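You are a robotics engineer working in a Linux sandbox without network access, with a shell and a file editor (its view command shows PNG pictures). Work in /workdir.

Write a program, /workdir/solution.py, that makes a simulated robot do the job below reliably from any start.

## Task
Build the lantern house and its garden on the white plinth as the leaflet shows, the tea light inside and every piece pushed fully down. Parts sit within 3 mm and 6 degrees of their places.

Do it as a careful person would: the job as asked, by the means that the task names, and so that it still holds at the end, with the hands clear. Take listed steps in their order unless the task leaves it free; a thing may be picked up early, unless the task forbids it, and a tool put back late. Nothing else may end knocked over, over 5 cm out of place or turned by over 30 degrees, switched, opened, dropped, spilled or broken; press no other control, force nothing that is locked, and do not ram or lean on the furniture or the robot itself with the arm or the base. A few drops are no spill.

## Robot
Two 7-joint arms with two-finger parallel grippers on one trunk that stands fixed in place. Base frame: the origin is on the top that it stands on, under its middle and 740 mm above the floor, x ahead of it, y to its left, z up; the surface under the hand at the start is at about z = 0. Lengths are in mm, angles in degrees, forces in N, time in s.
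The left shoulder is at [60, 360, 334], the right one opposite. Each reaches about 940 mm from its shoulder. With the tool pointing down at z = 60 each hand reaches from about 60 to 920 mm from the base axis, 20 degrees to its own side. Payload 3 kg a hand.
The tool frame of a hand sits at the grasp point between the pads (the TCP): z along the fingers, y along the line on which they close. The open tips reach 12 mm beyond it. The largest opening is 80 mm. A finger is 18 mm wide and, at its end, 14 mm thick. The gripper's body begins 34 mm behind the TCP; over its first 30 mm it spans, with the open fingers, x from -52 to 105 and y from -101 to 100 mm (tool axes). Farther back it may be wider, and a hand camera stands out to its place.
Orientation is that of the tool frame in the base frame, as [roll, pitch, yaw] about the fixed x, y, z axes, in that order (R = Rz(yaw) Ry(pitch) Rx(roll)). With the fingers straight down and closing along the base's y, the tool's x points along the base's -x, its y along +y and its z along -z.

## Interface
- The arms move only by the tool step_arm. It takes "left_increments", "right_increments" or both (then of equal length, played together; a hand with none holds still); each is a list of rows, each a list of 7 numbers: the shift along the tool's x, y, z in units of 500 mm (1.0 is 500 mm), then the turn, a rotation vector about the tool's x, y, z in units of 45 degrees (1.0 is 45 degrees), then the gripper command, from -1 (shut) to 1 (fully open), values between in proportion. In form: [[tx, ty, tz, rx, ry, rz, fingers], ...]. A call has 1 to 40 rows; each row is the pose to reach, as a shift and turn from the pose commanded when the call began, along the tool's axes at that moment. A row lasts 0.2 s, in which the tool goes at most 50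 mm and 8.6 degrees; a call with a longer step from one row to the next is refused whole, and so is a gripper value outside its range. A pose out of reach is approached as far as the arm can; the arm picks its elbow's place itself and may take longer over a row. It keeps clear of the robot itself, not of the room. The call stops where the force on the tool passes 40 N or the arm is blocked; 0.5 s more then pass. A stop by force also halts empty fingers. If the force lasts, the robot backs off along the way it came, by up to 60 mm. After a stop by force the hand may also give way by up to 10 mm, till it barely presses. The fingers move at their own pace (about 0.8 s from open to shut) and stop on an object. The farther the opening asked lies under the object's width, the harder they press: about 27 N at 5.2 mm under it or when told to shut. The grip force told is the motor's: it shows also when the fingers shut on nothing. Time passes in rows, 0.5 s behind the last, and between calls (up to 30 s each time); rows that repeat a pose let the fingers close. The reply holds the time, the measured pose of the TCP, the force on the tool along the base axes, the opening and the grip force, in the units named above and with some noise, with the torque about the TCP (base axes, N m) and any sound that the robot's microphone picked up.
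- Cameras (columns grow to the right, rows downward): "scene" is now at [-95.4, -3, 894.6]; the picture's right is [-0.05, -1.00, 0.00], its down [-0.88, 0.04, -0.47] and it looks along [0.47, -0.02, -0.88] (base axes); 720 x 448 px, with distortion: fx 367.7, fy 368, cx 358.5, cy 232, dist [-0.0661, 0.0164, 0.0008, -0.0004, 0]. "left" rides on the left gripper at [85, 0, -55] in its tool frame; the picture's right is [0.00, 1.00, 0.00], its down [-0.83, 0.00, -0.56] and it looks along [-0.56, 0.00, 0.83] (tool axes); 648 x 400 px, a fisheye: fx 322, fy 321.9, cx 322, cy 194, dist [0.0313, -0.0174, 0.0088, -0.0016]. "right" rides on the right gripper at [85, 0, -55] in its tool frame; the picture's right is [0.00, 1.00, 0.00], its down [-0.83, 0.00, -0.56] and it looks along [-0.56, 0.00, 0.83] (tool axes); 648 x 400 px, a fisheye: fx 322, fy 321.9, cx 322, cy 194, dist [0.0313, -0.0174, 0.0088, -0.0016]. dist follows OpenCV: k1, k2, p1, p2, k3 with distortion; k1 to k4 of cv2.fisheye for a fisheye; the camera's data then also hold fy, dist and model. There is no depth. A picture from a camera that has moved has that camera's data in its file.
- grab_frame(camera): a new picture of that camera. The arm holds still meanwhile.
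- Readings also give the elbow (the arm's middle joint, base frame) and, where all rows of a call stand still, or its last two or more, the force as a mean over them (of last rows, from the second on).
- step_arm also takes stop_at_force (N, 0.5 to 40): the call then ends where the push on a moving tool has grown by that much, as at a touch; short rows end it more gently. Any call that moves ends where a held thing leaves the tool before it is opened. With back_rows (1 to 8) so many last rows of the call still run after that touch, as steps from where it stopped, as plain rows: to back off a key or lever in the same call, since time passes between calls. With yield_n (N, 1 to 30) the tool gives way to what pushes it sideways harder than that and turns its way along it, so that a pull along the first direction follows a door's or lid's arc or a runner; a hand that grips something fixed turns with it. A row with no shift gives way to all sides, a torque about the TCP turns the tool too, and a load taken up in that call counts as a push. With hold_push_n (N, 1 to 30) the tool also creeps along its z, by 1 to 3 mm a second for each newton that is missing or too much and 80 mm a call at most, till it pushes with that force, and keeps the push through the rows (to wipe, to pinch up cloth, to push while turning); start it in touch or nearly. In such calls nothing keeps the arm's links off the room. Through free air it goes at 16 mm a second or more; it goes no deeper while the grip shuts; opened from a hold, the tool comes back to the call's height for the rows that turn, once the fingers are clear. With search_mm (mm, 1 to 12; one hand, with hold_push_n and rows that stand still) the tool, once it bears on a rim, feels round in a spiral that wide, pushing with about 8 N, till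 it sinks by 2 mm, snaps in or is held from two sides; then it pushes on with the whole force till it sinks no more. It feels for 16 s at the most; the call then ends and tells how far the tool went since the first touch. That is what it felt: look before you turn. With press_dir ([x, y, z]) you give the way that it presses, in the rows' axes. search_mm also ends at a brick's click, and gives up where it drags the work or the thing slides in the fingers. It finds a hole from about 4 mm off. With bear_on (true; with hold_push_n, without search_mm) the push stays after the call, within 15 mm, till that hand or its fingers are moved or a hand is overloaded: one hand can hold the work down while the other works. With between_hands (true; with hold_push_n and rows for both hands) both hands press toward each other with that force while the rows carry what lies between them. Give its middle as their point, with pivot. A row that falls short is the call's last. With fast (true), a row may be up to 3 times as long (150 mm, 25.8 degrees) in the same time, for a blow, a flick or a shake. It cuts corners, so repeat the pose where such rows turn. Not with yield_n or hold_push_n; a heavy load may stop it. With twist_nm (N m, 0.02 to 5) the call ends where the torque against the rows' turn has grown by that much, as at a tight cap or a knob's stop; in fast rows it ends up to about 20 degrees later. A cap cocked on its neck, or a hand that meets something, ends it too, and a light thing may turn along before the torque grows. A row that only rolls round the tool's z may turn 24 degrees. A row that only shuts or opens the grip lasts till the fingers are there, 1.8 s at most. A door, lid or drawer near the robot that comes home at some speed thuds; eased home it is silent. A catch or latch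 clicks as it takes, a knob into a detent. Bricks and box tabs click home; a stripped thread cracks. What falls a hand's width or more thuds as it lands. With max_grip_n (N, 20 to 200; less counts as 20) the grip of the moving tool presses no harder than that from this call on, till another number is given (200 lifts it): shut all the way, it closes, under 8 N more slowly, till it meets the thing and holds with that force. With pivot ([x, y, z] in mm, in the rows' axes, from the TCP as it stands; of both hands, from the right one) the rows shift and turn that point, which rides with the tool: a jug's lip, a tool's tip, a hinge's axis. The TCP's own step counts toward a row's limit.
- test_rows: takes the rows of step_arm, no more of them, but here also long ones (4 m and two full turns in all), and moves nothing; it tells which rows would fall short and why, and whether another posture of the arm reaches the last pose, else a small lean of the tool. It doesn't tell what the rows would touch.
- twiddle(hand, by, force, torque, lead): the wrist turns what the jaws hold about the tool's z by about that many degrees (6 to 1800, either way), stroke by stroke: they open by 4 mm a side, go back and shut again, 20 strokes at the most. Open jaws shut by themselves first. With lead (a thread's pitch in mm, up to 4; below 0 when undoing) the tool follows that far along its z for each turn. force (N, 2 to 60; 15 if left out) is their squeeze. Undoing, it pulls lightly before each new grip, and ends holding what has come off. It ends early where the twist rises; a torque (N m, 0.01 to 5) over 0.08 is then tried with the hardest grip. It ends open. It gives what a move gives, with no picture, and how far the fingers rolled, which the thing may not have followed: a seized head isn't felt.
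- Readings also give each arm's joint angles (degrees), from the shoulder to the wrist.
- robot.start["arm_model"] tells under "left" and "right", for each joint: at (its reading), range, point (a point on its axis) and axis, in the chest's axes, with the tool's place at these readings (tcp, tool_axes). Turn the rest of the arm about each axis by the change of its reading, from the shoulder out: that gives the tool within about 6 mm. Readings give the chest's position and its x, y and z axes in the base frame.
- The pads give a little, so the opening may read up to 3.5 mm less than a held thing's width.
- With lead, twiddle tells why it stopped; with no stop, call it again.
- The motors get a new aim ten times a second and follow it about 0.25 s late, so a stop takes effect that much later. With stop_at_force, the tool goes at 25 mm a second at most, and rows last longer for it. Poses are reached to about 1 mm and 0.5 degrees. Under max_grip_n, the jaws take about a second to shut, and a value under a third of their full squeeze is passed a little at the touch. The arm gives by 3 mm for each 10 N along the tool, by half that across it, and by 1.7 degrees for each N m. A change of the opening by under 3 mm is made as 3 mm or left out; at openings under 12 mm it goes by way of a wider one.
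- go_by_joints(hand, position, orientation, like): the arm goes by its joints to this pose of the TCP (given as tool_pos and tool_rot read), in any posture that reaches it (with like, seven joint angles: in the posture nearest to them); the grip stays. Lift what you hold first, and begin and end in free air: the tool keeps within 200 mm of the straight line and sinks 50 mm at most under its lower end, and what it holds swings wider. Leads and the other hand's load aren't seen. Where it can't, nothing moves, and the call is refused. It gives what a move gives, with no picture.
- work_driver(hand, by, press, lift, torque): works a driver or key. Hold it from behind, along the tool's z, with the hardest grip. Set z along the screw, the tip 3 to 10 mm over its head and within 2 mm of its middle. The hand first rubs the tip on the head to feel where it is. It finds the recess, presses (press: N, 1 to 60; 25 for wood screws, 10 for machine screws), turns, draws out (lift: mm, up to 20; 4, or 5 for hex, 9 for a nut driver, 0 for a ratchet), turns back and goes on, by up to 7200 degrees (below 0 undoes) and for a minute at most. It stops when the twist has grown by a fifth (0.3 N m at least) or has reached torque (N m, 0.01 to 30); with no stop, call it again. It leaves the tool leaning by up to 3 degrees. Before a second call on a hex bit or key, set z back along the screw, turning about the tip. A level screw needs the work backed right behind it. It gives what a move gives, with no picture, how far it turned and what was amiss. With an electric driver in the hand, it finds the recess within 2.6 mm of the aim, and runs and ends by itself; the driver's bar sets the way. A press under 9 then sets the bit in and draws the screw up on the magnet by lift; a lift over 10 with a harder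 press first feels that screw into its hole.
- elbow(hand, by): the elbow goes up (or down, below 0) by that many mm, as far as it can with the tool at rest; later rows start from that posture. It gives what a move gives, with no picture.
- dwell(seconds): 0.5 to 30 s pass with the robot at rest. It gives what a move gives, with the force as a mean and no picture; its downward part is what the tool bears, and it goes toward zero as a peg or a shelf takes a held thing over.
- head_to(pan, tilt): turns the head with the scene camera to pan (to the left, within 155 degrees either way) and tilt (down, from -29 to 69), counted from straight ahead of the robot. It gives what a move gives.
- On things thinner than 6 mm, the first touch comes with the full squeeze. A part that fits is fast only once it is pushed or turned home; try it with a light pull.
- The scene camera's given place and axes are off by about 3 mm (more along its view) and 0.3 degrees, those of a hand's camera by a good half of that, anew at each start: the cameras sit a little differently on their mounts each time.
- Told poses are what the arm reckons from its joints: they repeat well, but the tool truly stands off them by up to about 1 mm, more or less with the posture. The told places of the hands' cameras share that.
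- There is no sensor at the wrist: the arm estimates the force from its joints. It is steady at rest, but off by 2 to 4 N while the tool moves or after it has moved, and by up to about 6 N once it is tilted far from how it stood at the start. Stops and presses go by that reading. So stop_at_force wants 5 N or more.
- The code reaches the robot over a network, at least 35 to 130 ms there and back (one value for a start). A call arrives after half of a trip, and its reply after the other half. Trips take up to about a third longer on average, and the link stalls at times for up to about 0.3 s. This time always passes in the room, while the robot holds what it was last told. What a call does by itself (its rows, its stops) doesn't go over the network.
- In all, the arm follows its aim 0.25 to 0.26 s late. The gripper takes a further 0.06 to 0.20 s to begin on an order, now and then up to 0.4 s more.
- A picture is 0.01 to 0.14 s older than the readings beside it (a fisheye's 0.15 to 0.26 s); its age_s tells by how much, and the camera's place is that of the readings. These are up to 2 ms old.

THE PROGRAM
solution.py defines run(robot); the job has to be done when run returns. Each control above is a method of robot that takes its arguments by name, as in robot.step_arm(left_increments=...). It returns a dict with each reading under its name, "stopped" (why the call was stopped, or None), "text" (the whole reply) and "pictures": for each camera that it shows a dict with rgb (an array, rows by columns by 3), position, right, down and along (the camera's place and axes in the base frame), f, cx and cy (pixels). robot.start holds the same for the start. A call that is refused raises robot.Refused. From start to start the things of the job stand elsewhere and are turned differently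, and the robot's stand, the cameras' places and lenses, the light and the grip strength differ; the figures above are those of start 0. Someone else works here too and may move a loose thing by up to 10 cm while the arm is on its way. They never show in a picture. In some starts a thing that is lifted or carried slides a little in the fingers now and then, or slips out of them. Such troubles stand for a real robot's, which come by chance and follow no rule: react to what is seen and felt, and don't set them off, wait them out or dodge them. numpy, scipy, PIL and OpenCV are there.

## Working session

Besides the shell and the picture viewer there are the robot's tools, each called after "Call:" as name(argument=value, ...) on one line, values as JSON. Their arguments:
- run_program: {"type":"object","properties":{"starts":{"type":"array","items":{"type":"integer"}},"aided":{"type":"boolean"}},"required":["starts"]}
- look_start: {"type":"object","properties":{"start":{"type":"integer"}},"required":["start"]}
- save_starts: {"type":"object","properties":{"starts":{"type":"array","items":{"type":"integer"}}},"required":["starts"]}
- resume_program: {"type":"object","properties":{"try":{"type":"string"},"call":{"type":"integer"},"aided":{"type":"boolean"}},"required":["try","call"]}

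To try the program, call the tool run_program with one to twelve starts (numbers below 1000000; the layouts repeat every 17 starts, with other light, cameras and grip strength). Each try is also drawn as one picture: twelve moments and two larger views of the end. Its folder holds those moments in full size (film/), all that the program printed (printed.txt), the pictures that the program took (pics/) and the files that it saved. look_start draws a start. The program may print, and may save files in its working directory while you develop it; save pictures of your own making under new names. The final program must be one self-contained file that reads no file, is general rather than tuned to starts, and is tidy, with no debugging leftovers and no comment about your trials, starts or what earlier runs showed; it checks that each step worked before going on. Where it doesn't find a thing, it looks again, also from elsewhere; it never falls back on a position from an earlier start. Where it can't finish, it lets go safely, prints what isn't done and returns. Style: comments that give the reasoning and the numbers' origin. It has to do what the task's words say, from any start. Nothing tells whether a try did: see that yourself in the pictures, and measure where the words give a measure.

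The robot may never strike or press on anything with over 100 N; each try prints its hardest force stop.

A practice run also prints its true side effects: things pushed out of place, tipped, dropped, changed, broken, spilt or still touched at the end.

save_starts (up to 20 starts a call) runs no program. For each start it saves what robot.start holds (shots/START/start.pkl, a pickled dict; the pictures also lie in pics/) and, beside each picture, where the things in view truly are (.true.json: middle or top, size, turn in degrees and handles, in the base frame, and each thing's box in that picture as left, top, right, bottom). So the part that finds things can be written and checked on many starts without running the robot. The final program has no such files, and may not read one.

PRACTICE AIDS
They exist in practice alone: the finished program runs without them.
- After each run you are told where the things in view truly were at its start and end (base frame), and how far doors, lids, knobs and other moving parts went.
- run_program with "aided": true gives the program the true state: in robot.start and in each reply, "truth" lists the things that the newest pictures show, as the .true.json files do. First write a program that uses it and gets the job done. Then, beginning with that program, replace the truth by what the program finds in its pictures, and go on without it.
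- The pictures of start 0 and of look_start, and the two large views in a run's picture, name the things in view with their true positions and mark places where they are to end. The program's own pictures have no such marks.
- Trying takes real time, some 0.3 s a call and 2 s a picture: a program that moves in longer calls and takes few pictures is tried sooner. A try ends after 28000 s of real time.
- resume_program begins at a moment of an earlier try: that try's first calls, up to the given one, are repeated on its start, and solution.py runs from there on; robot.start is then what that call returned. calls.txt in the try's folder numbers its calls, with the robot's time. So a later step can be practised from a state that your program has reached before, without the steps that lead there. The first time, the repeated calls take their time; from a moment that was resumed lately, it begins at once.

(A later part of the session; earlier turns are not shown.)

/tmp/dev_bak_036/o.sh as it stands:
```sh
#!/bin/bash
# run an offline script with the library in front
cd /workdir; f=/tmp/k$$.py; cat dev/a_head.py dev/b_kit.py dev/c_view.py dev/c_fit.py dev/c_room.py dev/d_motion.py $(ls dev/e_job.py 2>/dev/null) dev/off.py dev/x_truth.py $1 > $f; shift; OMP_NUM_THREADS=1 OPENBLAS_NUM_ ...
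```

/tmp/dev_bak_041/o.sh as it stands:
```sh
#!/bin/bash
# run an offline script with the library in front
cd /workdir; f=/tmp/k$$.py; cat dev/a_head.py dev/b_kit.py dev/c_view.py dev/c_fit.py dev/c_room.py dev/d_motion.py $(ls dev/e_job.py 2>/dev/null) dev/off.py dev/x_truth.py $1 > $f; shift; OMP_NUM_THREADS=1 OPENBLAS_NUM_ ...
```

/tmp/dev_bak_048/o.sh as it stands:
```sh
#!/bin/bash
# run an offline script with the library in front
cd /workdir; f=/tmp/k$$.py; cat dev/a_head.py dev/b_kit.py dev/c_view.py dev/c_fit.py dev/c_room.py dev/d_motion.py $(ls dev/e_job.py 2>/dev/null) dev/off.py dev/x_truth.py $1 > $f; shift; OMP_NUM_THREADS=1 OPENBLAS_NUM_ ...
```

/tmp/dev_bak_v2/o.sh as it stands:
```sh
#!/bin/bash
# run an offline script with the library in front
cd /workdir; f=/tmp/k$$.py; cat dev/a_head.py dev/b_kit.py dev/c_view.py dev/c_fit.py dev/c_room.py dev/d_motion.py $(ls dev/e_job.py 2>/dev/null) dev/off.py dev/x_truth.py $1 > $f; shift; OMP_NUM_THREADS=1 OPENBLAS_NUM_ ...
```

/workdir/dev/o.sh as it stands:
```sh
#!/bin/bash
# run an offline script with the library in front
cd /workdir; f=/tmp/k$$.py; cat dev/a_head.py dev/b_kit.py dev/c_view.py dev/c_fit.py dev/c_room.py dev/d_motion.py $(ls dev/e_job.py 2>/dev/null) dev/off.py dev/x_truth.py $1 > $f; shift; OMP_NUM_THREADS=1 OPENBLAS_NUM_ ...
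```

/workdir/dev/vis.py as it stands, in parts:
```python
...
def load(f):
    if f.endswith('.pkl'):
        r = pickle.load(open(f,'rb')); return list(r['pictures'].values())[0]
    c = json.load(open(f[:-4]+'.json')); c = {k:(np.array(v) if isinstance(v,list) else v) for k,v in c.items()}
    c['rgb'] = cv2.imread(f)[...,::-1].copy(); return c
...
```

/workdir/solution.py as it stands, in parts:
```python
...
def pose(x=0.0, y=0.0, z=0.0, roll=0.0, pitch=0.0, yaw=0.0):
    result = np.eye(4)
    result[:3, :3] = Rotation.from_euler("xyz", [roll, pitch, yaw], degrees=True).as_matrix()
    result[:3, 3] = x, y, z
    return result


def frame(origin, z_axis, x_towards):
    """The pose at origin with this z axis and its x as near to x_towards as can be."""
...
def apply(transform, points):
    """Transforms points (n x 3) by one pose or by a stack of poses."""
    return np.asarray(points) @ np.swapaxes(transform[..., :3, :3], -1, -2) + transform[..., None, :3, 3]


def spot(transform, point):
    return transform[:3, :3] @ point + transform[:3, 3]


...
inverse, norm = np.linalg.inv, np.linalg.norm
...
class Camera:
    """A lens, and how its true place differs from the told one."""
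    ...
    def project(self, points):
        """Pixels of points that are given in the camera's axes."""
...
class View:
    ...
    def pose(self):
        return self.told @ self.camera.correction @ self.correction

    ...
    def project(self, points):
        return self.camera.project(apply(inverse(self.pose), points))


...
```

Call:
run_program(starts=[2000,2001,2002,2003,2004,2005,2006,2007,2008,2009,2010,2011])

```text
start 2000: the program ran to its end; ended at 1166 s after 675 calls; force stops 0; side effects: none; picture: runs/062_start2000/film.png
truly, at the start (base frame, mm): house plinth middle [303.0, 6.0, 11.0], turned -14.0 degrees; battery tea light middle [198.0, 242.0, 19.0], turned 166.0 degrees; door gable middle [440.0, 245.0, 62.0], turned -90.0 degrees; window gable middle [505.0, 245.0, 62.0], turned -90.0 degrees; side wall middle [310.0, 245.0, 36.0], turned -90.0 degrees; dark fir half middle [375.0, 375.0, 47.0], turned -90.0 degrees; pale fir half middle [440.0, -385.0, 48.0], turned -90.0 degrees; picket fence middle [310.0, -385.0, 28.0], turned -90.0 degrees; side wall middle [375.0, 245.0, 36.0], turned -90.0 degrees; dark fir half middle [440.0, 375.0, 47.0], turned -90.0 degrees; pale fir half middle [500.0, -385.0, 48.0], turned -90.0 degrees; picket fence middle [370.0, -385.0, 28.0], turned -90.0 degrees; house roof middle [406.0, -235.0, 41.0], turned -75.0 degrees; brick chimney middle [305.0, -285.0, 30.0], turned -90.0 degrees; wooden snowman middle [309.0, -175.0, 34.0], turned 159.0 degrees; house leaflet middle [638.0, -8.0, 133.0], turned -90.0 degrees
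truly, at the end (base frame, mm): house plinth middle [303.0, 5.0, 11.0], turned -14.0 degrees; door gable middle [300.0, -8.0, 60.0], turned -14.0 degrees; window gable middle [318.0, 62.0, 60.0], turned -14.0 degrees; side wall middle [348.0, 17.0, 46.0], turned -104.0 degrees; dark fir half middle [412.0, 19.0, 45.0], turned -14.0 degrees; pale fir half middle [412.0, 19.0, 58.0], turned -104.0 degrees; picket fence middle [333.0, -73.0, 26.0], turned 166.0 degrees; side wall middle [270.0, 36.0, 46.0], turned -104.0 degrees; dark fir half middle [214.0, 69.0, 45.0], turned -14.0 degrees; pale fir half middle [214.0, 69.0, 58.0], turned -104.0 degrees; picket fence middle [240.0, -49.0, 26.0], turned -14.0 degrees; house roof middle [309.0, 26.0, 103.0], turned -14.0 degrees; brick chimney middle [309.0, 27.0, 134.0], turned -14.0 degrees; wooden snowman middle [397.0, -54.0, 42.0], turned 148.0 degrees; parts board middle [380.0, -310.0, 10.0], turned -90.0 degrees; parts board middle [381.0, 300.0, 10.0], turned -90.0 degrees
Trying again, as the left arm did not arrive (stopped in row 3 (left hand): the held thing left the tool; the commanded pose is now the measured one).
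The lantern house and its garden are built.

start 2001: the program ran to its end; ended at 1171 s after 650 calls; force stops 0; side effects: none; picture: runs/062_start2001/film.png
truly, at the start (base frame, mm): house plinth middle [343.0, -87.0, 11.0], turned 6.0 degrees; battery tea light middle [132.0, 231.0, 19.0], turned 127.0 degrees; door gable middle [440.0, 145.0, 62.0], turned -90.0 degrees; window gable middle [505.0, 145.0, 62.0], turned -90.0 degrees; side wall middle [310.0, 145.0, 36.0], turned -90.0 degrees; dark fir half middle [375.0, 275.0, 47.0], turned -90.0 degrees; pale fir half middle [440.0, -485.0, 48.0], turned -90.0 degrees; picket fence middle [310.0, -485.0, 28.0], turned -90.0 degrees; side wall middle [375.0, 145.0, 36.0], turned -90.0 degrees; dark fir half middle [440.0, 275.0, 47.0], turned -90.0 degrees; pale fir half middle [500.0, -485.0, 48.0], turned -90.0 degrees; picket fence middle [370.0, -485.0, 28.0], turned -90.0 degrees; house roof middle [440.0, -360.0, 41.0], turned -90.0 degrees; brick chimney middle [529.0, -387.0, 30.0], turned -88.0 degrees; wooden snowman middle [316.0, -352.0, 42.0], turned 76.0 degrees; house leaflet middle [639.0, -105.0, 133.0], turned -90.0 degrees
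truly, at the end (base frame, mm): house plinth middle [343.0, -87.0, 11.0], turned 6.0 degrees; door gable middle [345.0, -101.0, 60.0], turned -174.0 degrees; window gable middle [337.0, -29.0, 60.0], turned -174.0 degrees; side wall middle [381.0, -60.0, 46.0], turned -84.0 degrees; dark fir half middle [441.0, -36.0, 45.0], turned 6.0 degrees; pale fir half middle [441.0, -36.0, 58.0], turned 96.0 degrees; picket fence middle [398.0, -149.0, 26.0], turned 7.0 degrees; side wall middle [301.0, -69.0, 46.0], turned -84.0 degrees; dark fir half middle [237.0, -57.0, 45.0], turned 6.0 degrees; pale fir half middle [237.0, -57.0, 58.0], turned -84.0 degrees; picket fence middle [303.0, -159.0, 26.0], turned -174.0 degrees; house roof middle [341.0, -64.0, 103.0], turned -174.0 degrees; brick chimney middle [341.0, -64.0, 134.0], turned 6.0 degrees; wooden snowman middle [451.0, -110.0, 42.0], turned 80.0 degrees; parts board middle [380.0, -410.0, 10.0], turned -90.0 degrees
Trying again, as the roof has slipped out of the fingers.
The lantern house and its garden are built.

start 2002: the program ran to its end; ended at 1491 s after 814 calls; force stops 0; side effects: none; picture: runs/062_start2002/film.png
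truly, at the start (base frame, mm): house plinth middle [246.0, -112.0, 11.0], turned -173.0 degrees; battery tea light middle [209.0, 236.0, 27.0], turned -177.0 degrees; door gable middle [390.0, 195.0, 62.0], turned -90.0 degrees; window gable middle [455.0, 195.0, 62.0], turned -90.0 degrees; side wall middle [260.0, 195.0, 36.0], turned -90.0 degrees; dark fir half middle [325.0, 325.0, 47.0], turned -90.0 degrees; pale fir half middle [403.0, -484.0, 48.0], turned -86.0 degrees; picket fence middle [274.0, -493.0, 28.0], turned -86.0 degrees; side wall middle [325.0, 195.0, 36.0], turned -90.0 degrees; dark fir half middle [390.0, 325.0, 47.0], turned -90.0 degrees; pale fir half middle [463.0, -480.0, 48.0], turned -86.0 degrees; picket fence middle [333.0, -489.0, 28.0], turned -86.0 degrees; house roof middle [370.0, -362.0, 41.0], turned -109.0 degrees; brick chimney middle [262.0, -393.0, 30.0], turned -86.0 degrees; wooden snowman middle [257.0, -328.0, 43.0], turned -86.0 degrees; house leaflet middle [580.0, -55.0, 133.0], turned -90.0 degrees
truly, at the end (base frame, mm): house plinth middle [246.0, -112.0, 11.0], turned -173.0 degrees; door gable middle [245.0, -98.0, 60.0], turned -173.0 degrees; window gable middle [254.0, -170.0, 60.0], turned -173.0 degrees; side wall middle [210.0, -139.0, 46.0], turned 97.0 degrees; dark fir half middle [150.0, -164.0, 45.0], turned 7.0 degrees; pale fir half middle [353.0, -140.0, 58.0], turned 97.0 degrees; picket fence middle [190.0, -50.0, 26.0], turned 7.0 degrees; side wall middle [289.0, -129.0, 46.0], turned -83.0 degrees; dark fir half middle [353.0, -139.0, 45.0], turned -173.0 degrees; pale fir half middle [150.0, -165.0, 58.0], turned 97.0 degrees; picket fence middle [286.0, -39.0, 26.0], turned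 7.0 degrees; house roof middle [249.0, -134.0, 103.0], turned 7.0 degrees; brick chimney middle [249.0, -134.0, 134.0], turned -173.0 degrees; wooden snowman middle [138.0, -90.0, 42.0], turned -133.0 degrees; parts board middle [338.0, -413.0, 10.0], turned -86.0 degrees
Trying again, as the right arm did not arrive (stopped (right hand): the held thing left the tool; the commanded pose is now the measured one).
Trying again, as there was no room to grip the pale fir half.
Trying again, as the left arm finds no free way.
The lantern house and its garden are built.

start 2003: the program ran to its end; ended at 1345 s after 734 calls; force stops 0; side effects: none; picture: runs/062_start2003/film.png
truly, at the start (base frame, mm): house plinth middle [256.0, -65.0, 11.0], turned -16.0 degrees; battery tea light middle [152.0, 110.0, 19.0], turned 176.0 degrees; door gable middle [403.0, 257.0, 62.0], turned -90.0 degrees; window gable middle [468.0, 257.0, 62.0], turned -90.0 degrees; side wall middle [273.0, 258.0, 36.0], turned -90.0 degrees; dark fir half middle [339.0, 387.0, 47.0], turned -90.0 degrees; pale fir half middle [390.0, -435.0, 48.0], turned -90.0 degrees; picket fence middle [260.0, -435.0, 28.0], turned -90.0 degrees; side wall middle [338.0, 257.0, 36.0], turned -90.0 degrees; dark fir half middle [404.0, 387.0, 47.0], turned -90.0 degrees; pale fir half middle [450.0, -435.0, 48.0], turned -90.0 degrees; picket fence middle [320.0, -435.0, 28.0], turned -90.0 degrees; house roof middle [390.0, -285.0, 41.0], turned 31.0 degrees; brick chimney middle [327.0, -513.0, 12.0], turned 91.0 degrees; wooden snowman middle [258.0, -338.0, 21.0], turned 6.0 degrees; house leaflet middle [588.0, -61.0, 133.0], turned -89.0 degrees
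truly, at the end (base frame, mm): house plinth middle [257.0, -64.0, 11.0], turned -16.0 degrees; door gable middle [253.0, -78.0, 60.0], turned 164.0 degrees; window gable middle [272.0, -9.0, 60.0], turned -16.0 degrees; side wall middle [301.0, -54.0, 46.0], turned -106.0 degrees; dark fir half middle [366.0, -54.0, 45.0], turned -16.0 degrees; pale fir half middle [366.0, -53.0, 58.0], turned -106.0 degrees; picket fence middle [284.0, -143.0, 26.0], turned -16.0 degrees; side wall middle [224.0, -32.0, 46.0], turned -106.0 degrees; dark fir half middle [169.0, 2.0, 45.0], turned -16.0 degrees; pale fir half middle [169.0, 2.0, 58.0], turned -106.0 degrees; picket fence middle [192.0, -117.0, 26.0], turned -16.0 degrees; house roof middle [262.0, -43.0, 103.0], turned -16.0 degrees; brick chimney middle [262.0, -43.0, 134.0], turned -16.0 degrees; wooden snowman middle [348.0, -126.0, 42.0], turned 0.0 degrees; parts board middle [329.0, -360.0, 10.0], turned -90.0 degrees; parts board middle [343.0, 312.0, 10.0], turned -90.0 degrees
Trying again, as the left arm did not arrive (stopped (left hand): the held thing left the tool; the commanded pose is now the measured one).
The lantern house and its garden are built.

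start 2004: the program ran to its end; ended at 1271 s after 732 calls; force stops 0; side effects: none; picture: runs/062_start2004/film.png
truly, at the start (base frame, mm): house plinth middle [296.0, 82.0, 11.0], turned -88.0 degrees; battery tea light middle [193.0, 426.0, 27.0], turned -35.0 degrees; door gable middle [390.0, 345.0, 62.0], turned -90.0 degrees; window gable middle [455.0, 345.0, 62.0], turned -90.0 degrees; side wall middle [260.0, 345.0, 36.0], turned -90.0 degrees; dark fir half middle [325.0, 475.0, 47.0], turned -90.0 degrees; pale fir half middle [390.0, -285.0, 48.0], turned -90.0 degrees; picket fence middle [260.0, -285.0, 28.0], turned -90.0 degrees; side wall middle [325.0, 345.0, 36.0], turned -90.0 degrees; dark fir half middle [390.0, 475.0, 47.0], turned -90.0 degrees; pale fir half middle [450.0, -285.0, 48.0], turned -90.0 degrees; picket fence middle [320.0, -285.0, 28.0], turned -90.0 degrees; house roof middle [390.0, -160.0, 41.0], turned -90.0 degrees; brick chimney middle [274.0, -198.0, 30.0], turned -114.0 degrees; wooden snowman middle [255.0, -120.0, 43.0], turned -90.0 degrees; house leaflet middle [580.0, 95.0, 133.0], turned -90.0 degrees
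truly, at the end (base frame, mm): house plinth middle [296.0, 87.0, 11.0], turned -87.0 degrees; door gable middle [282.0, 86.0, 60.0], turned -87.0 degrees; window gable middle [354.0, 90.0, 60.0], turned -87.0 degrees; side wall middle [320.0, 48.0, 46.0], turned 3.0 degrees; dark fir half middle [342.0, -13.0, 45.0], turned 93.0 degrees; pale fir half middle [342.0, -13.0, 58.0], turned -177.0 degrees; picket fence middle [231.0, 35.0, 26.0], turned 93.0 degrees; side wall middle [316.0, 128.0, 46.0], turned -177.0 degrees; dark fir half middle [330.0, 191.0, 45.0], turned -87.0 degrees; pale fir half middle [331.0, 192.0, 58.0], turned 3.0 degrees; picket fence middle [226.0, 132.0, 26.0], turned -87.0 degrees; house roof middle [318.0, 88.0, 103.0], turned -87.0 degrees; brick chimney middle [317.0, 88.0, 134.0], turned -87.0 degrees; wooden snowman middle [267.0, -20.0, 42.0], turned -89.0 degrees; parts board middle [332.0, 400.0, 10.0], turned -90.0 degrees
The lantern house and its garden are built.

start 2005: the program ran to its end; ended at 1150 s after 667 calls; force stops 0; side effects: none; picture: runs/062_start2005/film.png
truly, at the start (base frame, mm): house plinth middle [263.0, 27.0, 11.0], turned 15.0 degrees; battery tea light middle [215.0, 238.0, 23.0], turned 129.0 degrees; door gable middle [440.0, 245.0, 62.0], turned -90.0 degrees; window gable middle [505.0, 245.0, 62.0], turned -90.0 degrees; side wall middle [310.0, 245.0, 36.0], turned -90.0 degrees; dark fir half middle [375.0, 375.0, 47.0], turned -90.0 degrees; pale fir half middle [440.0, -385.0, 48.0], turned -90.0 degrees; picket fence middle [310.0, -385.0, 28.0], turned -90.0 degrees; side wall middle [375.0, 245.0, 36.0], turned -90.0 degrees; dark fir half middle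 [440.0, 375.0, 47.0], turned -90.0 degrees; pale fir half middle [500.0, -385.0, 48.0], turned -90.0 degrees; picket fence middle [370.0, -385.0, 28.0], turned -90.0 degrees; house roof middle [449.0, -241.0, 41.0], turned -104.0 degrees; brick chimney middle [334.0, -464.0, 12.0], turned -93.0 degrees; wooden snowman middle [500.0, -505.0, 13.0], turned 180.0 degrees; house leaflet middle [630.0, -5.0, 133.0], turned -90.0 degrees
truly, at the end (base frame, mm): house plinth middle [263.0, 27.0, 11.0], turned 15.0 degrees; door gable middle [267.0, 13.0, 60.0], turned -165.0 degrees; side wall middle [296.0, 58.0, 46.0], turned -75.0 degrees; dark fir half middle [351.0, 92.0, 45.0], turned 14.0 degrees; pale fir half middle [351.0, 92.0, 58.0], turned -76.0 degrees; picket fence middle [327.0, -27.0, 26.0], turned -165.0 degrees; side wall middle [219.0, 38.0, 46.0], turned -75.0 degrees; dark fir half middle [154.0, 39.0, 45.0], turned 15.0 degrees; pale fir half middle [154.0, 39.0, 58.0], turned -75.0 degrees; picket fence middle [234.0, -51.0, 26.0], turned 15.0 degrees; house roof middle [257.0, 49.0, 103.0], turned -165.0 degrees; brick chimney middle [257.0, 48.0, 134.0], turned -165.0 degrees; wooden snowman middle [373.0, 20.0, 42.0], turned -81.0 degrees; parts board middle [380.0, -310.0, 10.0], turned -90.0 degrees; parts board middle [378.0, 300.0, 10.0], turned -90.0 degrees
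The lantern house and its garden are built.

start 2006: the program ran to its end; ended at 1106 s after 618 calls; force stops 0; side effects: none; picture: runs/062_start2006/film.png
truly, at the start (base frame, mm): house plinth middle [409.0, 40.0, 11.0], turned -89.0 degrees; battery tea light middle [175.0, 249.0, 19.0], turned 171.0 degrees; door gable middle [440.0, 295.0, 62.0], turned -90.0 degrees; window gable middle [505.0, 295.0, 62.0], turned -90.0 degrees; side wall middle [310.0, 295.0, 36.0], turned -90.0 degrees; dark fir half middle [375.0, 425.0, 47.0], turned -90.0 degrees; pale fir half middle [440.0, -335.0, 48.0], turned -90.0 degrees; picket fence middle [310.0, -335.0, 28.0], turned -90.0 degrees; side wall middle [375.0, 295.0, 36.0], turned -90.0 degrees; dark fir half middle [440.0, 425.0, 47.0], turned -90.0 degrees; pale fir half middle [500.0, -335.0, 48.0], turned -90.0 degrees; picket fence middle [370.0, -335.0, 28.0], turned -90.0 degrees; house roof middle [429.0, -200.0, 41.0], turned 50.0 degrees; brick chimney middle [314.0, -252.0, 30.0], turned -168.0 degrees; wooden snowman middle [317.0, -137.0, 42.0], turned 46.0 degrees; house leaflet middle [630.0, 45.0, 133.0], turned -90.0 degrees
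truly, at the end (base frame, mm): house plinth middle [409.0, 40.0, 11.0], turned -89.0 degrees; door gable middle [395.0, 40.0, 60.0], turned -89.0 degrees; window gable middle [468.0, 41.0, 60.0], turned -89.0 degrees; side wall middle [432.0, 1.0, 46.0], turned -179.0 degrees; dark fir half middle [451.0, -61.0, 45.0], turned 91.0 degrees; pale fir half middle [452.0, -61.0, 58.0], turned -179.0 degrees; picket fence middle [342.0, -10.0, 26.0], turned -89.0 degrees; side wall middle [431.0, 81.0, 46.0], turned -179.0 degrees; dark fir half middle [447.0, 143.0, 45.0], turned -89.0 degrees; pale fir half middle [447.0, 143.0, 58.0], turned 2.0 degrees; picket fence middle [340.0, 87.0, 26.0], turned -89.0 degrees; house roof middle [432.0, 40.0, 103.0], turned 91.0 degrees; brick chimney middle [432.0, 40.0, 134.0], turned -89.0 degrees; wooden snowman middle [377.0, -66.0, 42.0], turned 52.0 degrees; parts board middle [380.0, 350.0, 10.0], turned -90.0 degrees; parts board middle [380.0, -260.0, 10.0], turned -90.0 degrees
The lantern house and its garden are built.

start 2007: the program ran to its end; ended at 1392 s after 723 calls; force stops 0; side effects: none; picture: runs/062_start2007/film.png
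truly, at the start (base frame, mm): house plinth middle [293.0, -21.0, 11.0], turned 1.0 degrees; battery tea light middle [217.0, 243.0, 24.0], turned 114.0 degrees; door gable middle [440.0, 245.0, 62.0], turned -90.0 degrees; window gable middle [505.0, 245.0, 62.0], turned -90.0 degrees; side wall middle [310.0, 245.0, 36.0], turned -90.0 degrees; dark fir half middle [375.0, 375.0, 47.0], turned -90.0 degrees; pale fir half middle [440.0, -385.0, 48.0], turned -90.0 degrees; picket fence middle [310.0, -385.0, 28.0], turned -90.0 degrees; side wall middle [375.0, 245.0, 36.0], turned -90.0 degrees; dark fir half middle [440.0, 375.0, 47.0], turned -90.0 degrees; pale fir half middle [500.0, -385.0, 48.0], turned -90.0 degrees; picket fence middle [370.0, -385.0, 28.0], turned -90.0 degrees; house roof middle [440.0, -260.0, 41.0], turned -90.0 degrees; brick chimney middle [551.0, -341.0, 12.0], turned -121.0 degrees; wooden snowman middle [334.0, -150.0, 13.0], turned -21.0 degrees; parts board middle [380.0, -310.0, 10.0], turned -90.0 degrees
truly, at the end (base frame, mm): house plinth middle [293.0, -21.0, 11.0], turned 1.0 degrees; door gable middle [294.0, -35.0, 60.0], turned -179.0 degrees; window gable middle [292.0, 37.0, 60.0], turned 1.0 degrees; side wall middle [333.0, 2.0, 46.0], turned -89.0 degrees; dark fir half middle [395.0, 21.0, 45.0], turned 1.0 degrees; pale fir half middle [395.0, 21.0, 58.0], turned -88.0 degrees; picket fence middle [343.0, -88.0, 26.0], turned -179.0 degrees; side wall middle [253.0, 0.0, 46.0], turned -89.0 degrees; dark fir half middle [191.0, 17.0, 45.0], turned 1.0 degrees; pale fir half middle [190.0, 17.0, 58.0], turned -89.0 degrees; picket fence middle [247.0, -90.0, 26.0], turned 1.0 degrees; house roof middle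 [293.0, 1.0, 103.0], turned 1.0 degrees; brick chimney middle [293.0, 1.0, 134.0], turned -179.0 degrees; wooden snowman middle [399.0, -54.0, 42.0], turned 86.0 degrees; parts board middle [381.0, -310.0, 10.0], turned -90.0 degrees; parts board middle [380.0, 300.0, 10.0], turned -90.0 degrees
Trying again, as there was no room to grip the chimney.
Trying again, as the snowman has slipped out of the fingers.
Trying again, as there was no room to grip the snowman.
The lantern house and its garden are built.

start 2008: the program ran to its end; ended at 1145 s after 627 calls; force stops 0; side effects: none; picture: runs/062_start2008/film.png
truly, at the start (base frame, mm): house plinth middle [284.0, -58.0, 11.0], turned -15.0 degrees; battery tea light middle [200.0, 239.0, 27.0], turned 177.0 degrees; door gable middle [390.0, 195.0, 62.0], turned -90.0 degrees; window gable middle [455.0, 195.0, 62.0], turned -90.0 degrees; side wall middle [260.0, 195.0, 36.0], turned -90.0 degrees; dark fir half middle [325.0, 325.0, 47.0], turned -90.0 degrees; pale fir half middle [390.0, -435.0, 48.0], turned -90.0 degrees; picket fence middle [260.0, -435.0, 28.0], turned -90.0 degrees; side wall middle [325.0, 195.0, 36.0], turned -90.0 degrees; dark fir half middle [390.0, 325.0, 47.0], turned -90.0 degrees; pale fir half middle [450.0, -435.0, 48.0], turned -90.0 degrees; picket fence middle [320.0, -435.0, 28.0], turned -90.0 degrees; house roof middle [374.0, -287.0, 41.0], turned -73.0 degrees; brick chimney middle [255.0, -335.0, 30.0], turned -90.0 degrees; wooden snowman middle [291.0, -427.0, 42.0], turned 175.0 degrees; house leaflet middle [586.0, -55.0, 133.0], turned -91.0 degrees
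truly, at the end (base frame, mm): house plinth middle [285.0, -58.0, 11.0], turned -15.0 degrees; door gable middle [282.0, -72.0, 60.0], turned -15.0 degrees; window gable middle [301.0, -2.0, 60.0], turned -15.0 degrees; side wall middle [330.0, -48.0, 46.0], turned -105.0 degrees; dark fir half middle [394.0, -47.0, 45.0], turned -15.0 degrees; pale fir half middle [395.0, -46.0, 58.0], turned -105.0 degrees; picket fence middle [314.0, -136.0, 26.0], turned -15.0 degrees; side wall middle [252.0, -27.0, 46.0], turned -105.0 degrees; dark fir half middle [197.0, 7.0, 45.0], turned -15.0 degrees; pale fir half middle [197.0, 7.0, 58.0], turned -105.0 degrees; picket fence middle [221.0, -111.0, 26.0], turned 165.0 degrees; house roof middle [291.0, -36.0, 103.0], turned -15.0 degrees; brick chimney middle [291.0, -37.0, 134.0], turned -15.0 degrees; wooden snowman middle [377.0, -120.0, 42.0], turned 127.0 degrees; parts board middle [330.0, -360.0, 10.0], turned -90.0 degrees
The lantern house and its garden are built.

start 2009: the program ran to its end; ended at 1135 s after 635 calls; force stops 0; side effects: none; picture: runs/062_start2009/film.png
truly, at the start (base frame, mm): house plinth middle [299.0, -50.0, 11.0], turned -93.0 degrees; battery tea light middle [187.0, 193.0, 27.0], turned 91.0 degrees; door gable middle [390.0, 195.0, 62.0], turned -90.0 degrees; window gable middle [455.0, 195.0, 62.0], turned -90.0 degrees; side wall middle [260.0, 195.0, 36.0], turned -90.0 degrees; dark fir half middle [325.0, 325.0, 47.0], turned -90.0 degrees; pale fir half middle [390.0, -435.0, 48.0], turned -90.0 degrees; picket fence middle [260.0, -435.0, 28.0], turned -90.0 degrees; side wall middle [325.0, 195.0, 36.0], turned -90.0 degrees; dark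 fir half middle [390.0, 325.0, 47.0], turned -90.0 degrees; pale fir half middle [450.0, -435.0, 48.0], turned -90.0 degrees; picket fence middle [320.0, -435.0, 28.0], turned -90.0 degrees; house roof middle [390.0, -310.0, 41.0], turned -90.0 degrees; brick chimney middle [255.0, -335.0, 30.0], turned -90.0 degrees; wooden snowman middle [283.0, -265.0, 42.0], turned 167.0 degrees; house leaflet middle [580.0, -55.0, 133.0], turned -90.0 degrees
truly, at the end (base frame, mm): house plinth middle [299.0, -50.0, 11.0], turned -93.0 degrees; door gable middle [285.0, -49.0, 60.0], turned -93.0 degrees; window gable middle [357.0, -53.0, 60.0], turned -93.0 degrees; side wall middle [319.0, -91.0, 46.0], turned 177.0 degrees; dark fir half middle [334.0, -154.0, 45.0], turned -93.0 degrees; pale fir half middle [334.0, -154.0, 58.0], turned -3.0 degrees; picket fence middle [229.0, -94.0, 26.0], turned -93.0 degrees; dark fir half middle [344.0, 50.0, 45.0], turned 87.0 degrees; pale fir half middle [344.0, 50.0, 58.0], turned 177.0 degrees; picket fence middle [234.0, 2.0, 26.0], turned -93.0 degrees; house roof middle [322.0, -51.0, 103.0], turned -93.0 degrees; brick chimney middle [321.0, -51.0, 134.0], turned -93.0 degrees; wooden snowman middle [259.0, -153.0, 42.0], turned 173.0 degrees; parts board middle [330.0, -360.0, 10.0], turned -90.0 degrees
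The lantern house and its garden are built.

start 2010: the program ran to its end; ended at 1269 s after 703 calls; force stops 0; side effects: none; picture: runs/062_start2010/film.png
truly, at the start (base frame, mm): house plinth middle [247.0, -53.0, 11.0], turned 179.0 degrees; battery tea light middle [167.0, 158.0, 24.0], turned -115.0 degrees; door gable middle [389.0, 194.0, 62.0], turned -90.0 degrees; window gable middle [454.0, 194.0, 62.0], turned -90.0 degrees; side wall middle [259.0, 193.0, 36.0], turned -90.0 degrees; dark fir half middle [323.0, 323.0, 47.0], turned -90.0 degrees; pale fir half middle [390.0, -435.0, 48.0], turned -90.0 degrees; picket fence middle [260.0, -435.0, 28.0], turned -90.0 degrees; side wall middle [324.0, 193.0, 36.0], turned -90.0 degrees; dark fir half middle [388.0, 324.0, 47.0], turned -90.0 degrees; pale fir half middle [450.0, -435.0, 48.0], turned -90.0 degrees; picket fence middle [320.0, -435.0, 28.0], turned -90.0 degrees; house roof middle [390.0, -310.0, 41.0], turned -90.0 degrees; brick chimney middle [506.0, -429.0, 12.0], turned 111.0 degrees; wooden snowman middle [283.0, -223.0, 34.0], turned -120.0 degrees; house leaflet middle [580.0, -55.0, 133.0], turned -90.0 degrees
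truly, at the end (base frame, mm): house plinth middle [247.0, -52.0, 11.0], turned 179.0 degrees; door gable middle [247.0, -38.0, 60.0], turned 179.0 degrees; window gable middle [246.0, -110.0, 60.0], turned 179.0 degrees; side wall middle [207.0, -74.0, 46.0], turned -91.0 degrees; dark fir half middle [144.0, -90.0, 45.0], turned -1.0 degrees; pale fir half middle [144.0, -90.0, 58.0], turned 89.0 degrees; picket fence middle [200.0, 17.0, 26.0], turned -1.0 degrees; side wall middle [287.0, -75.0, 46.0], turned -91.0 degrees; dark fir half middle [348.0, -94.0, 45.0], turned -1.0 degrees; pale fir half middle [349.0, -94.0, 58.0], turned 89.0 degrees; picket fence middle [296.0, 15.0, 26.0], turned 179.0 degrees; house roof middle [247.0, -75.0, 103.0], turned 179.0 degrees; brick chimney middle [247.0, -74.0, 134.0], turned -1.0 degrees; wooden snowman middle [143.0, -15.0, 42.0], turned 121.0 degrees; parts board middle [330.0, -360.0, 10.0], turned -90.0 degrees
Trying again, as the left arm did not arrive (stopped (left hand): the held thing left the tool; the commanded pose is now the measured one).
The lantern house and its garden are built.

start 2011: the program ran to its end; ended at 1400 s after 754 calls; force stops 0; side effects: none; picture: runs/062_start2011/film.png
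truly, at the start (base frame, mm): house plinth middle [305.0, 58.0, 11.0], turned -161.0 degrees; battery tea light middle [228.0, 333.0, 24.0], turned 11.0 degrees; door gable middle [447.0, 352.0, 62.0], turned -86.0 degrees; window gable middle [512.0, 356.0, 62.0], turned -86.0 degrees; side wall middle [318.0, 343.0, 36.0], turned -86.0 degrees; dark fir half middle [374.0, 477.0, 47.0], turned -86.0 degrees; pale fir half middle [440.0, -335.0, 48.0], turned -90.0 degrees; picket fence middle [310.0, -335.0, 28.0], turned -90.0 degrees; side wall middle [383.0, 348.0, 36.0], turned -86.0 degrees; dark fir half middle [439.0, 482.0, 47.0], turned -86.0 degrees; pale fir half middle [500.0, -335.0, 48.0], turned -90.0 degrees; picket fence middle [370.0, -335.0, 28.0], turned -90.0 degrees; house roof middle [440.0, -210.0, 41.0], turned -90.0 degrees; brick chimney middle [305.0, -235.0, 30.0], turned -90.0 degrees; wooden snowman middle [354.0, -231.0, 42.0], turned -38.0 degrees; parts board middle [384.0, 403.0, 10.0], turned -86.0 degrees
truly, at the end (base frame, mm): house plinth middle [305.0, 58.0, 11.0], turned -161.0 degrees; door gable middle [301.0, 71.0, 60.0], turned -161.0 degrees; window gable middle [324.0, 3.0, 60.0], turned -161.0 degrees; side wall middle [275.0, 24.0, 46.0], turned -71.0 degrees; dark fir half middle [221.0, -12.0, 45.0], turned -162.0 degrees; pale fir half middle [221.0, -13.0, 58.0], turned -73.0 degrees; picket fence middle [238.0, 107.0, 26.0], turned -161.0 degrees; side wall middle [350.0, 50.0, 46.0], turned -71.0 degrees; dark fir half middle [415.0, 53.0, 45.0], turned -161.0 degrees; pale fir half middle [415.0, 53.0, 58.0], turned 109.0 degrees; picket fence middle [329.0, 138.0, 26.0], turned -162.0 degrees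; house roof middle [313.0, 37.0, 103.0], turned -161.0 degrees; brick chimney middle [313.0, 37.0, 134.0], turned -161.0 degrees; wooden snowman middle [195.0, 58.0, 42.0], turned -105.0 degrees; parts board middle [384.0, 403.0, 10.0], turned -86.0 degrees; parts board middle [380.0, -260.0, 10.0], turned -90.0 degrees
Trying again, as the right arm did not arrive (stopped (right hand): the held thing left the tool; the commanded pose is now the measured one).
The lantern house and its garden are built.
```

```bash
cd /workdir; cat > /tmp/chk.py <<'E'
import json
D='''2000 303 5 -14|d 300 -8 -14|w 318 62 -14|s 348 17 -104|k 412 19 -14|p 412 19 -104|f 333 -73 166|s 270 36 -104|k 214 69 -14|p 214 69 -104|f 240 -49 -14|r 309 26 -14|r 309 27 -14|n 397 -54 0
2001 343 -87 6|d 345 -101 -174|w 337 -29 -174|s 381 -60 -84|k 441 -36 6|p 441 -36 96|f 398 -149 7|s 301 -69 -84|k 237 -57 6|p 237 -57 -84|f 303 -159 -174|r 341 -64 -174|r 341 -64 6|n 451 -110 0
2002 246 -112 -173|d 245 -98 -173|w 254 -170 -173|s 210 -139 97|k 150 -164 7|p 353 -140 97|f 190 -50 7|s 289 -129 -83|k 353 -139 -173|p 150 -165 97|f 286 -39 7|r 249 -134 7|r 249 -134 -173|n 138 -90 0
2003 257 -64 -16|d 253 -78 164|w 272 -9 -16|s 301 -54 -106|k 366 -54 -16|p 366 -53 -106|f 284 -143 -16|s 224 -32 -106|k 169 2 -16|p 169 2 -106|f 192 -117 -16|r 262 -43 -16|r 262 -43 -16|n 348 -126 0
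2004 296 87 -87|d 282 86 -87|w 354 90 -87|s 320 48 3|k 342 -13 93|p 342 -13 -177|f 231 35 93|s 316 128 -177|k 330 191 -87|p 331 192 3|f 226 132 -87|r 318 88 -87|r 317 88 -87|n 267 -20 0
2005 263 27 15|d 267 13 -165|s 296 58 -75|k 351 92 14|p 351 92 -76|f 327 -27 -165|s 219 38 -75|k 154 39 15|p 154 39 -75|f 234 -51 15|r 257 49 -165|r 257 48 -165|n 373 20 0
2006 409 40 -89|d 395 40 -89|w 468 41 -89|s 432 1 -179|k 451 -61 91|p 452 -61 -179|f 342 -10 -89|s 431 81 -179|k 447 143 -89|p 447 143 2|f 340 87 -89|r 432 40 91|r 432 40 -89|n 377 -66 0
2007 293 -21 1|d 294 -35 -179|w 292 37 1|s 333 2 -89|k 395 21 1|p 395 21 -88|f 343 -88 -179|s 253 0 -89|k 191 17 1|p 190 17 -89|f 247 -90 1|r 293 1 1|r 293 1 -179|n 399 -54 0
2008 285 -58 -15|d 282 -72 -15|w 301 -2 -15|s 330 -48 -105|k 394 -47 -15|p 395 -46 -105|f 314 -136 -15|s 252 -27 -105|k 197 7 -15|p 197 7 -105|f 221 -111 165|r 291 -36 -15|r 291 -37 -15|n 377 -120 0
2009 299 -50 -93|d 285 -49 -93|w 357 -53 -93|s 319 -91 177|k 334 -154 -93|p 334 -154 -3|f 229 -94 -93|k 344 50 87|p 344 50 177|f 234 2 -93|r 322 -51 -93|r 321 -51 -93|n 259 -153 0
2010 247 -52 179|d 247 -38 179|w 246 -110 179|s 207 -74 -91|k 144 -90 -1|p 144 -90 89|f 200 17 -1|s 287 -75 -91|k 348 -94 -1|p 349 -94 89|f 296 15 179|r 247 -75 179|r 247 -74 -1|n 143 -15 0
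2011 305 58 -161|d 301 71 -161|w 324 3 -161|s 275 24 -71|k 221 -12 -162|p 221 -13 -73|f 238 107 -161|s 350 50 -71|k 415 53 -161|p 415 53 109|f 329 138 -162|r 313 37 -161|r 313 37 -161|n 195 58 0'''
S=dict(d=(0,-14,0),w=(0,58,0),s=(40,22,90),k=(102,40,0),p=(102,40,90),f=(48,-68,0),r=(0,22,0),n=(105,-35,0))
def crop(f,P,r,size,label):
    p=json.load(open(f[:-4]+'.json')); p['rgb']=cv2.imread(f); cam=Camera('x',p); T=frame(p['position'],np.array(p['along']),p['right'])
    c=cam.project(apply(inverse(T),P[None]))[0]; k=size/2/(r*p['f']/norm(P-T[:3,3]))
    im=cv2.warpAffine(p['rgb'],np.array([[k,0,size/2-k*c[0]],[0,k,size/2-k*c[1]]]),(size,size),flags=cv2.INTER_CUBIC)
    im=im[::-1,::-1].copy() if cam.fisheye else im
    cv2.putText(im,label,(3,14),0,.5,(0,255,255),1); return im
tea=[];end=[]
for l in D.split('\n'):
    h,*parts=l.split('|'); n,x,y,a=map(int,h.split()); P=pose(x,y,yaw=a); e=[]
    for q in parts:
        k,*v=q.split(); px,py,pa=map(int,v); u=spot(inverse(P),[px,py,0]); sx,sy,sa=S[k]
        e.append((np.hypot((u[0] if k=='n' else abs(u[0]))-sx,u[1]-sy),0 if k=='n' else abs((pa-a-sa+90)%180-90)))
    print(n,len(parts),'worst mm, deg',np.max(e,0).round(1))
    d=f'runs/062_start{n}/pics/'; num=lambda f:int(os.path.basename(f).split('_')[0]); F=sorted(glob.glob(d+'*.png'),key=num)
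    # last scene picture before the roof is on: the darkest house area
    sc=[f for f in F if 'scene' in f][3:]; C=[crop(f,spot(P,[0,22,40]),75,200,str(n)) for f in sc]
    tea.append(C[int(np.argmin([c[35:165,35:165].mean() for c in C]))])
    if n in (2005,2009): end+=[crop(f,spot(P,[0,10,55]),150,300,str(n)) for f in [f for f in F if 'scene' not in f][-4:]]
cv2.imwrite('/tmp/a.png',np.vstack([np.hstack(tea[:6]),np.hstack(tea[6:]),np.hstack(end[:4]),np.hstack(end[4:])]))
E
bash dev/o.sh /tmp/chk.py; md5sum solution.py runs/062_start2000/solution.py
```

```text
2000 13 worst mm, deg [1.2 0. ]
2001 13 worst mm, deg [1.2 1. ]
2002 13 worst mm, deg [1.1 0. ]
2003 13 worst mm, deg [1.2 0. ]
2004 13 worst mm, deg [1.1 0. ]
2005 12 worst mm, deg [0.8 1. ]
2006 13 worst mm, deg [1.3 1. ]
2007 13 worst mm, deg [0.8 1. ]
2008 13 worst mm, deg [1.2 0. ]
2009 12 worst mm, deg [1. 0.]
2010 13 worst mm, deg [1.1 0. ]
2011 13 worst mm, deg [1.3 2. ]
6b36e4923172ed8f1f5f285c517e9fe2  solution.py
6b36e4923172ed8f1f5f285c517e9fe2  runs/062_start2000/solution.py
```

View /tmp/a.png

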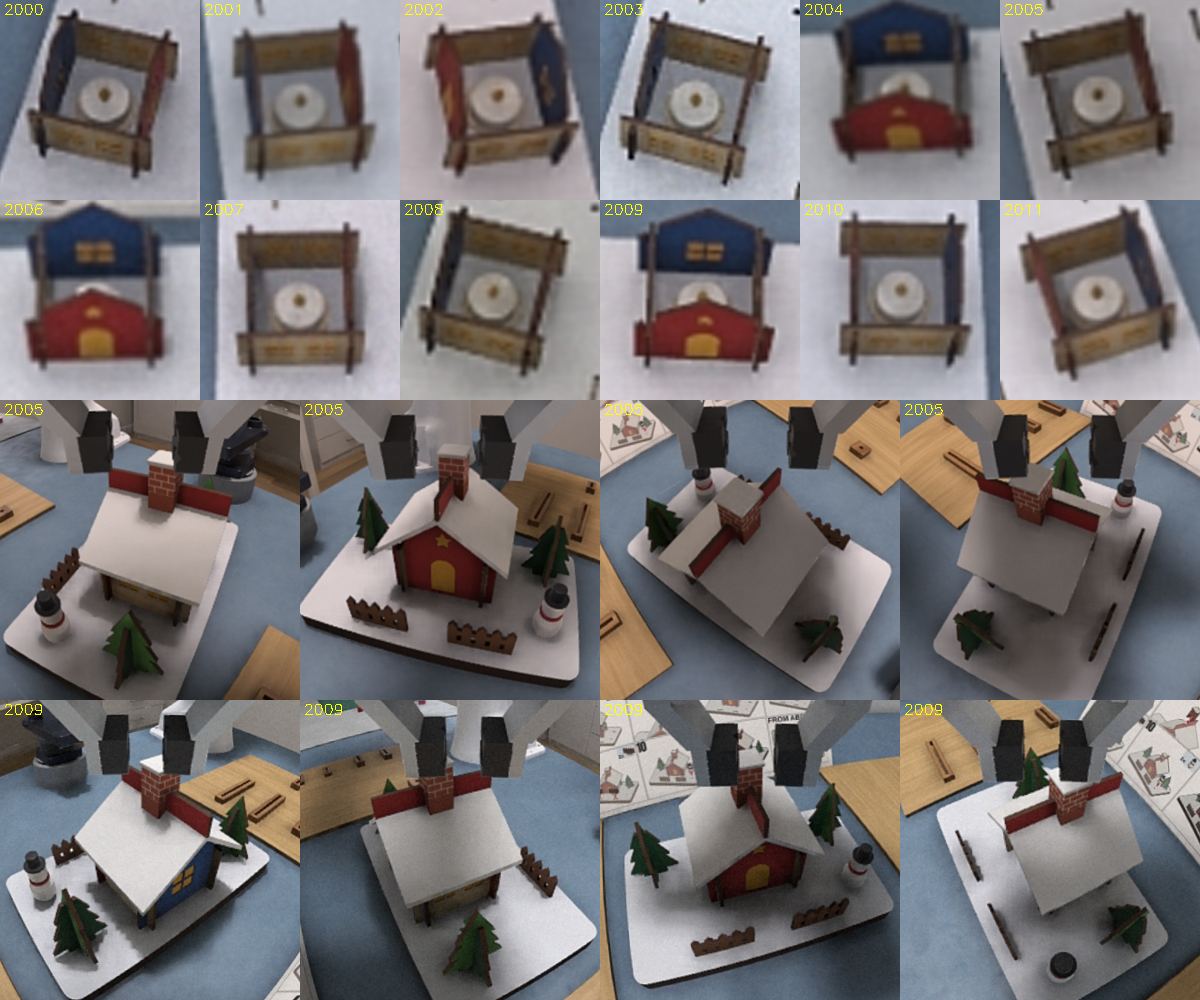

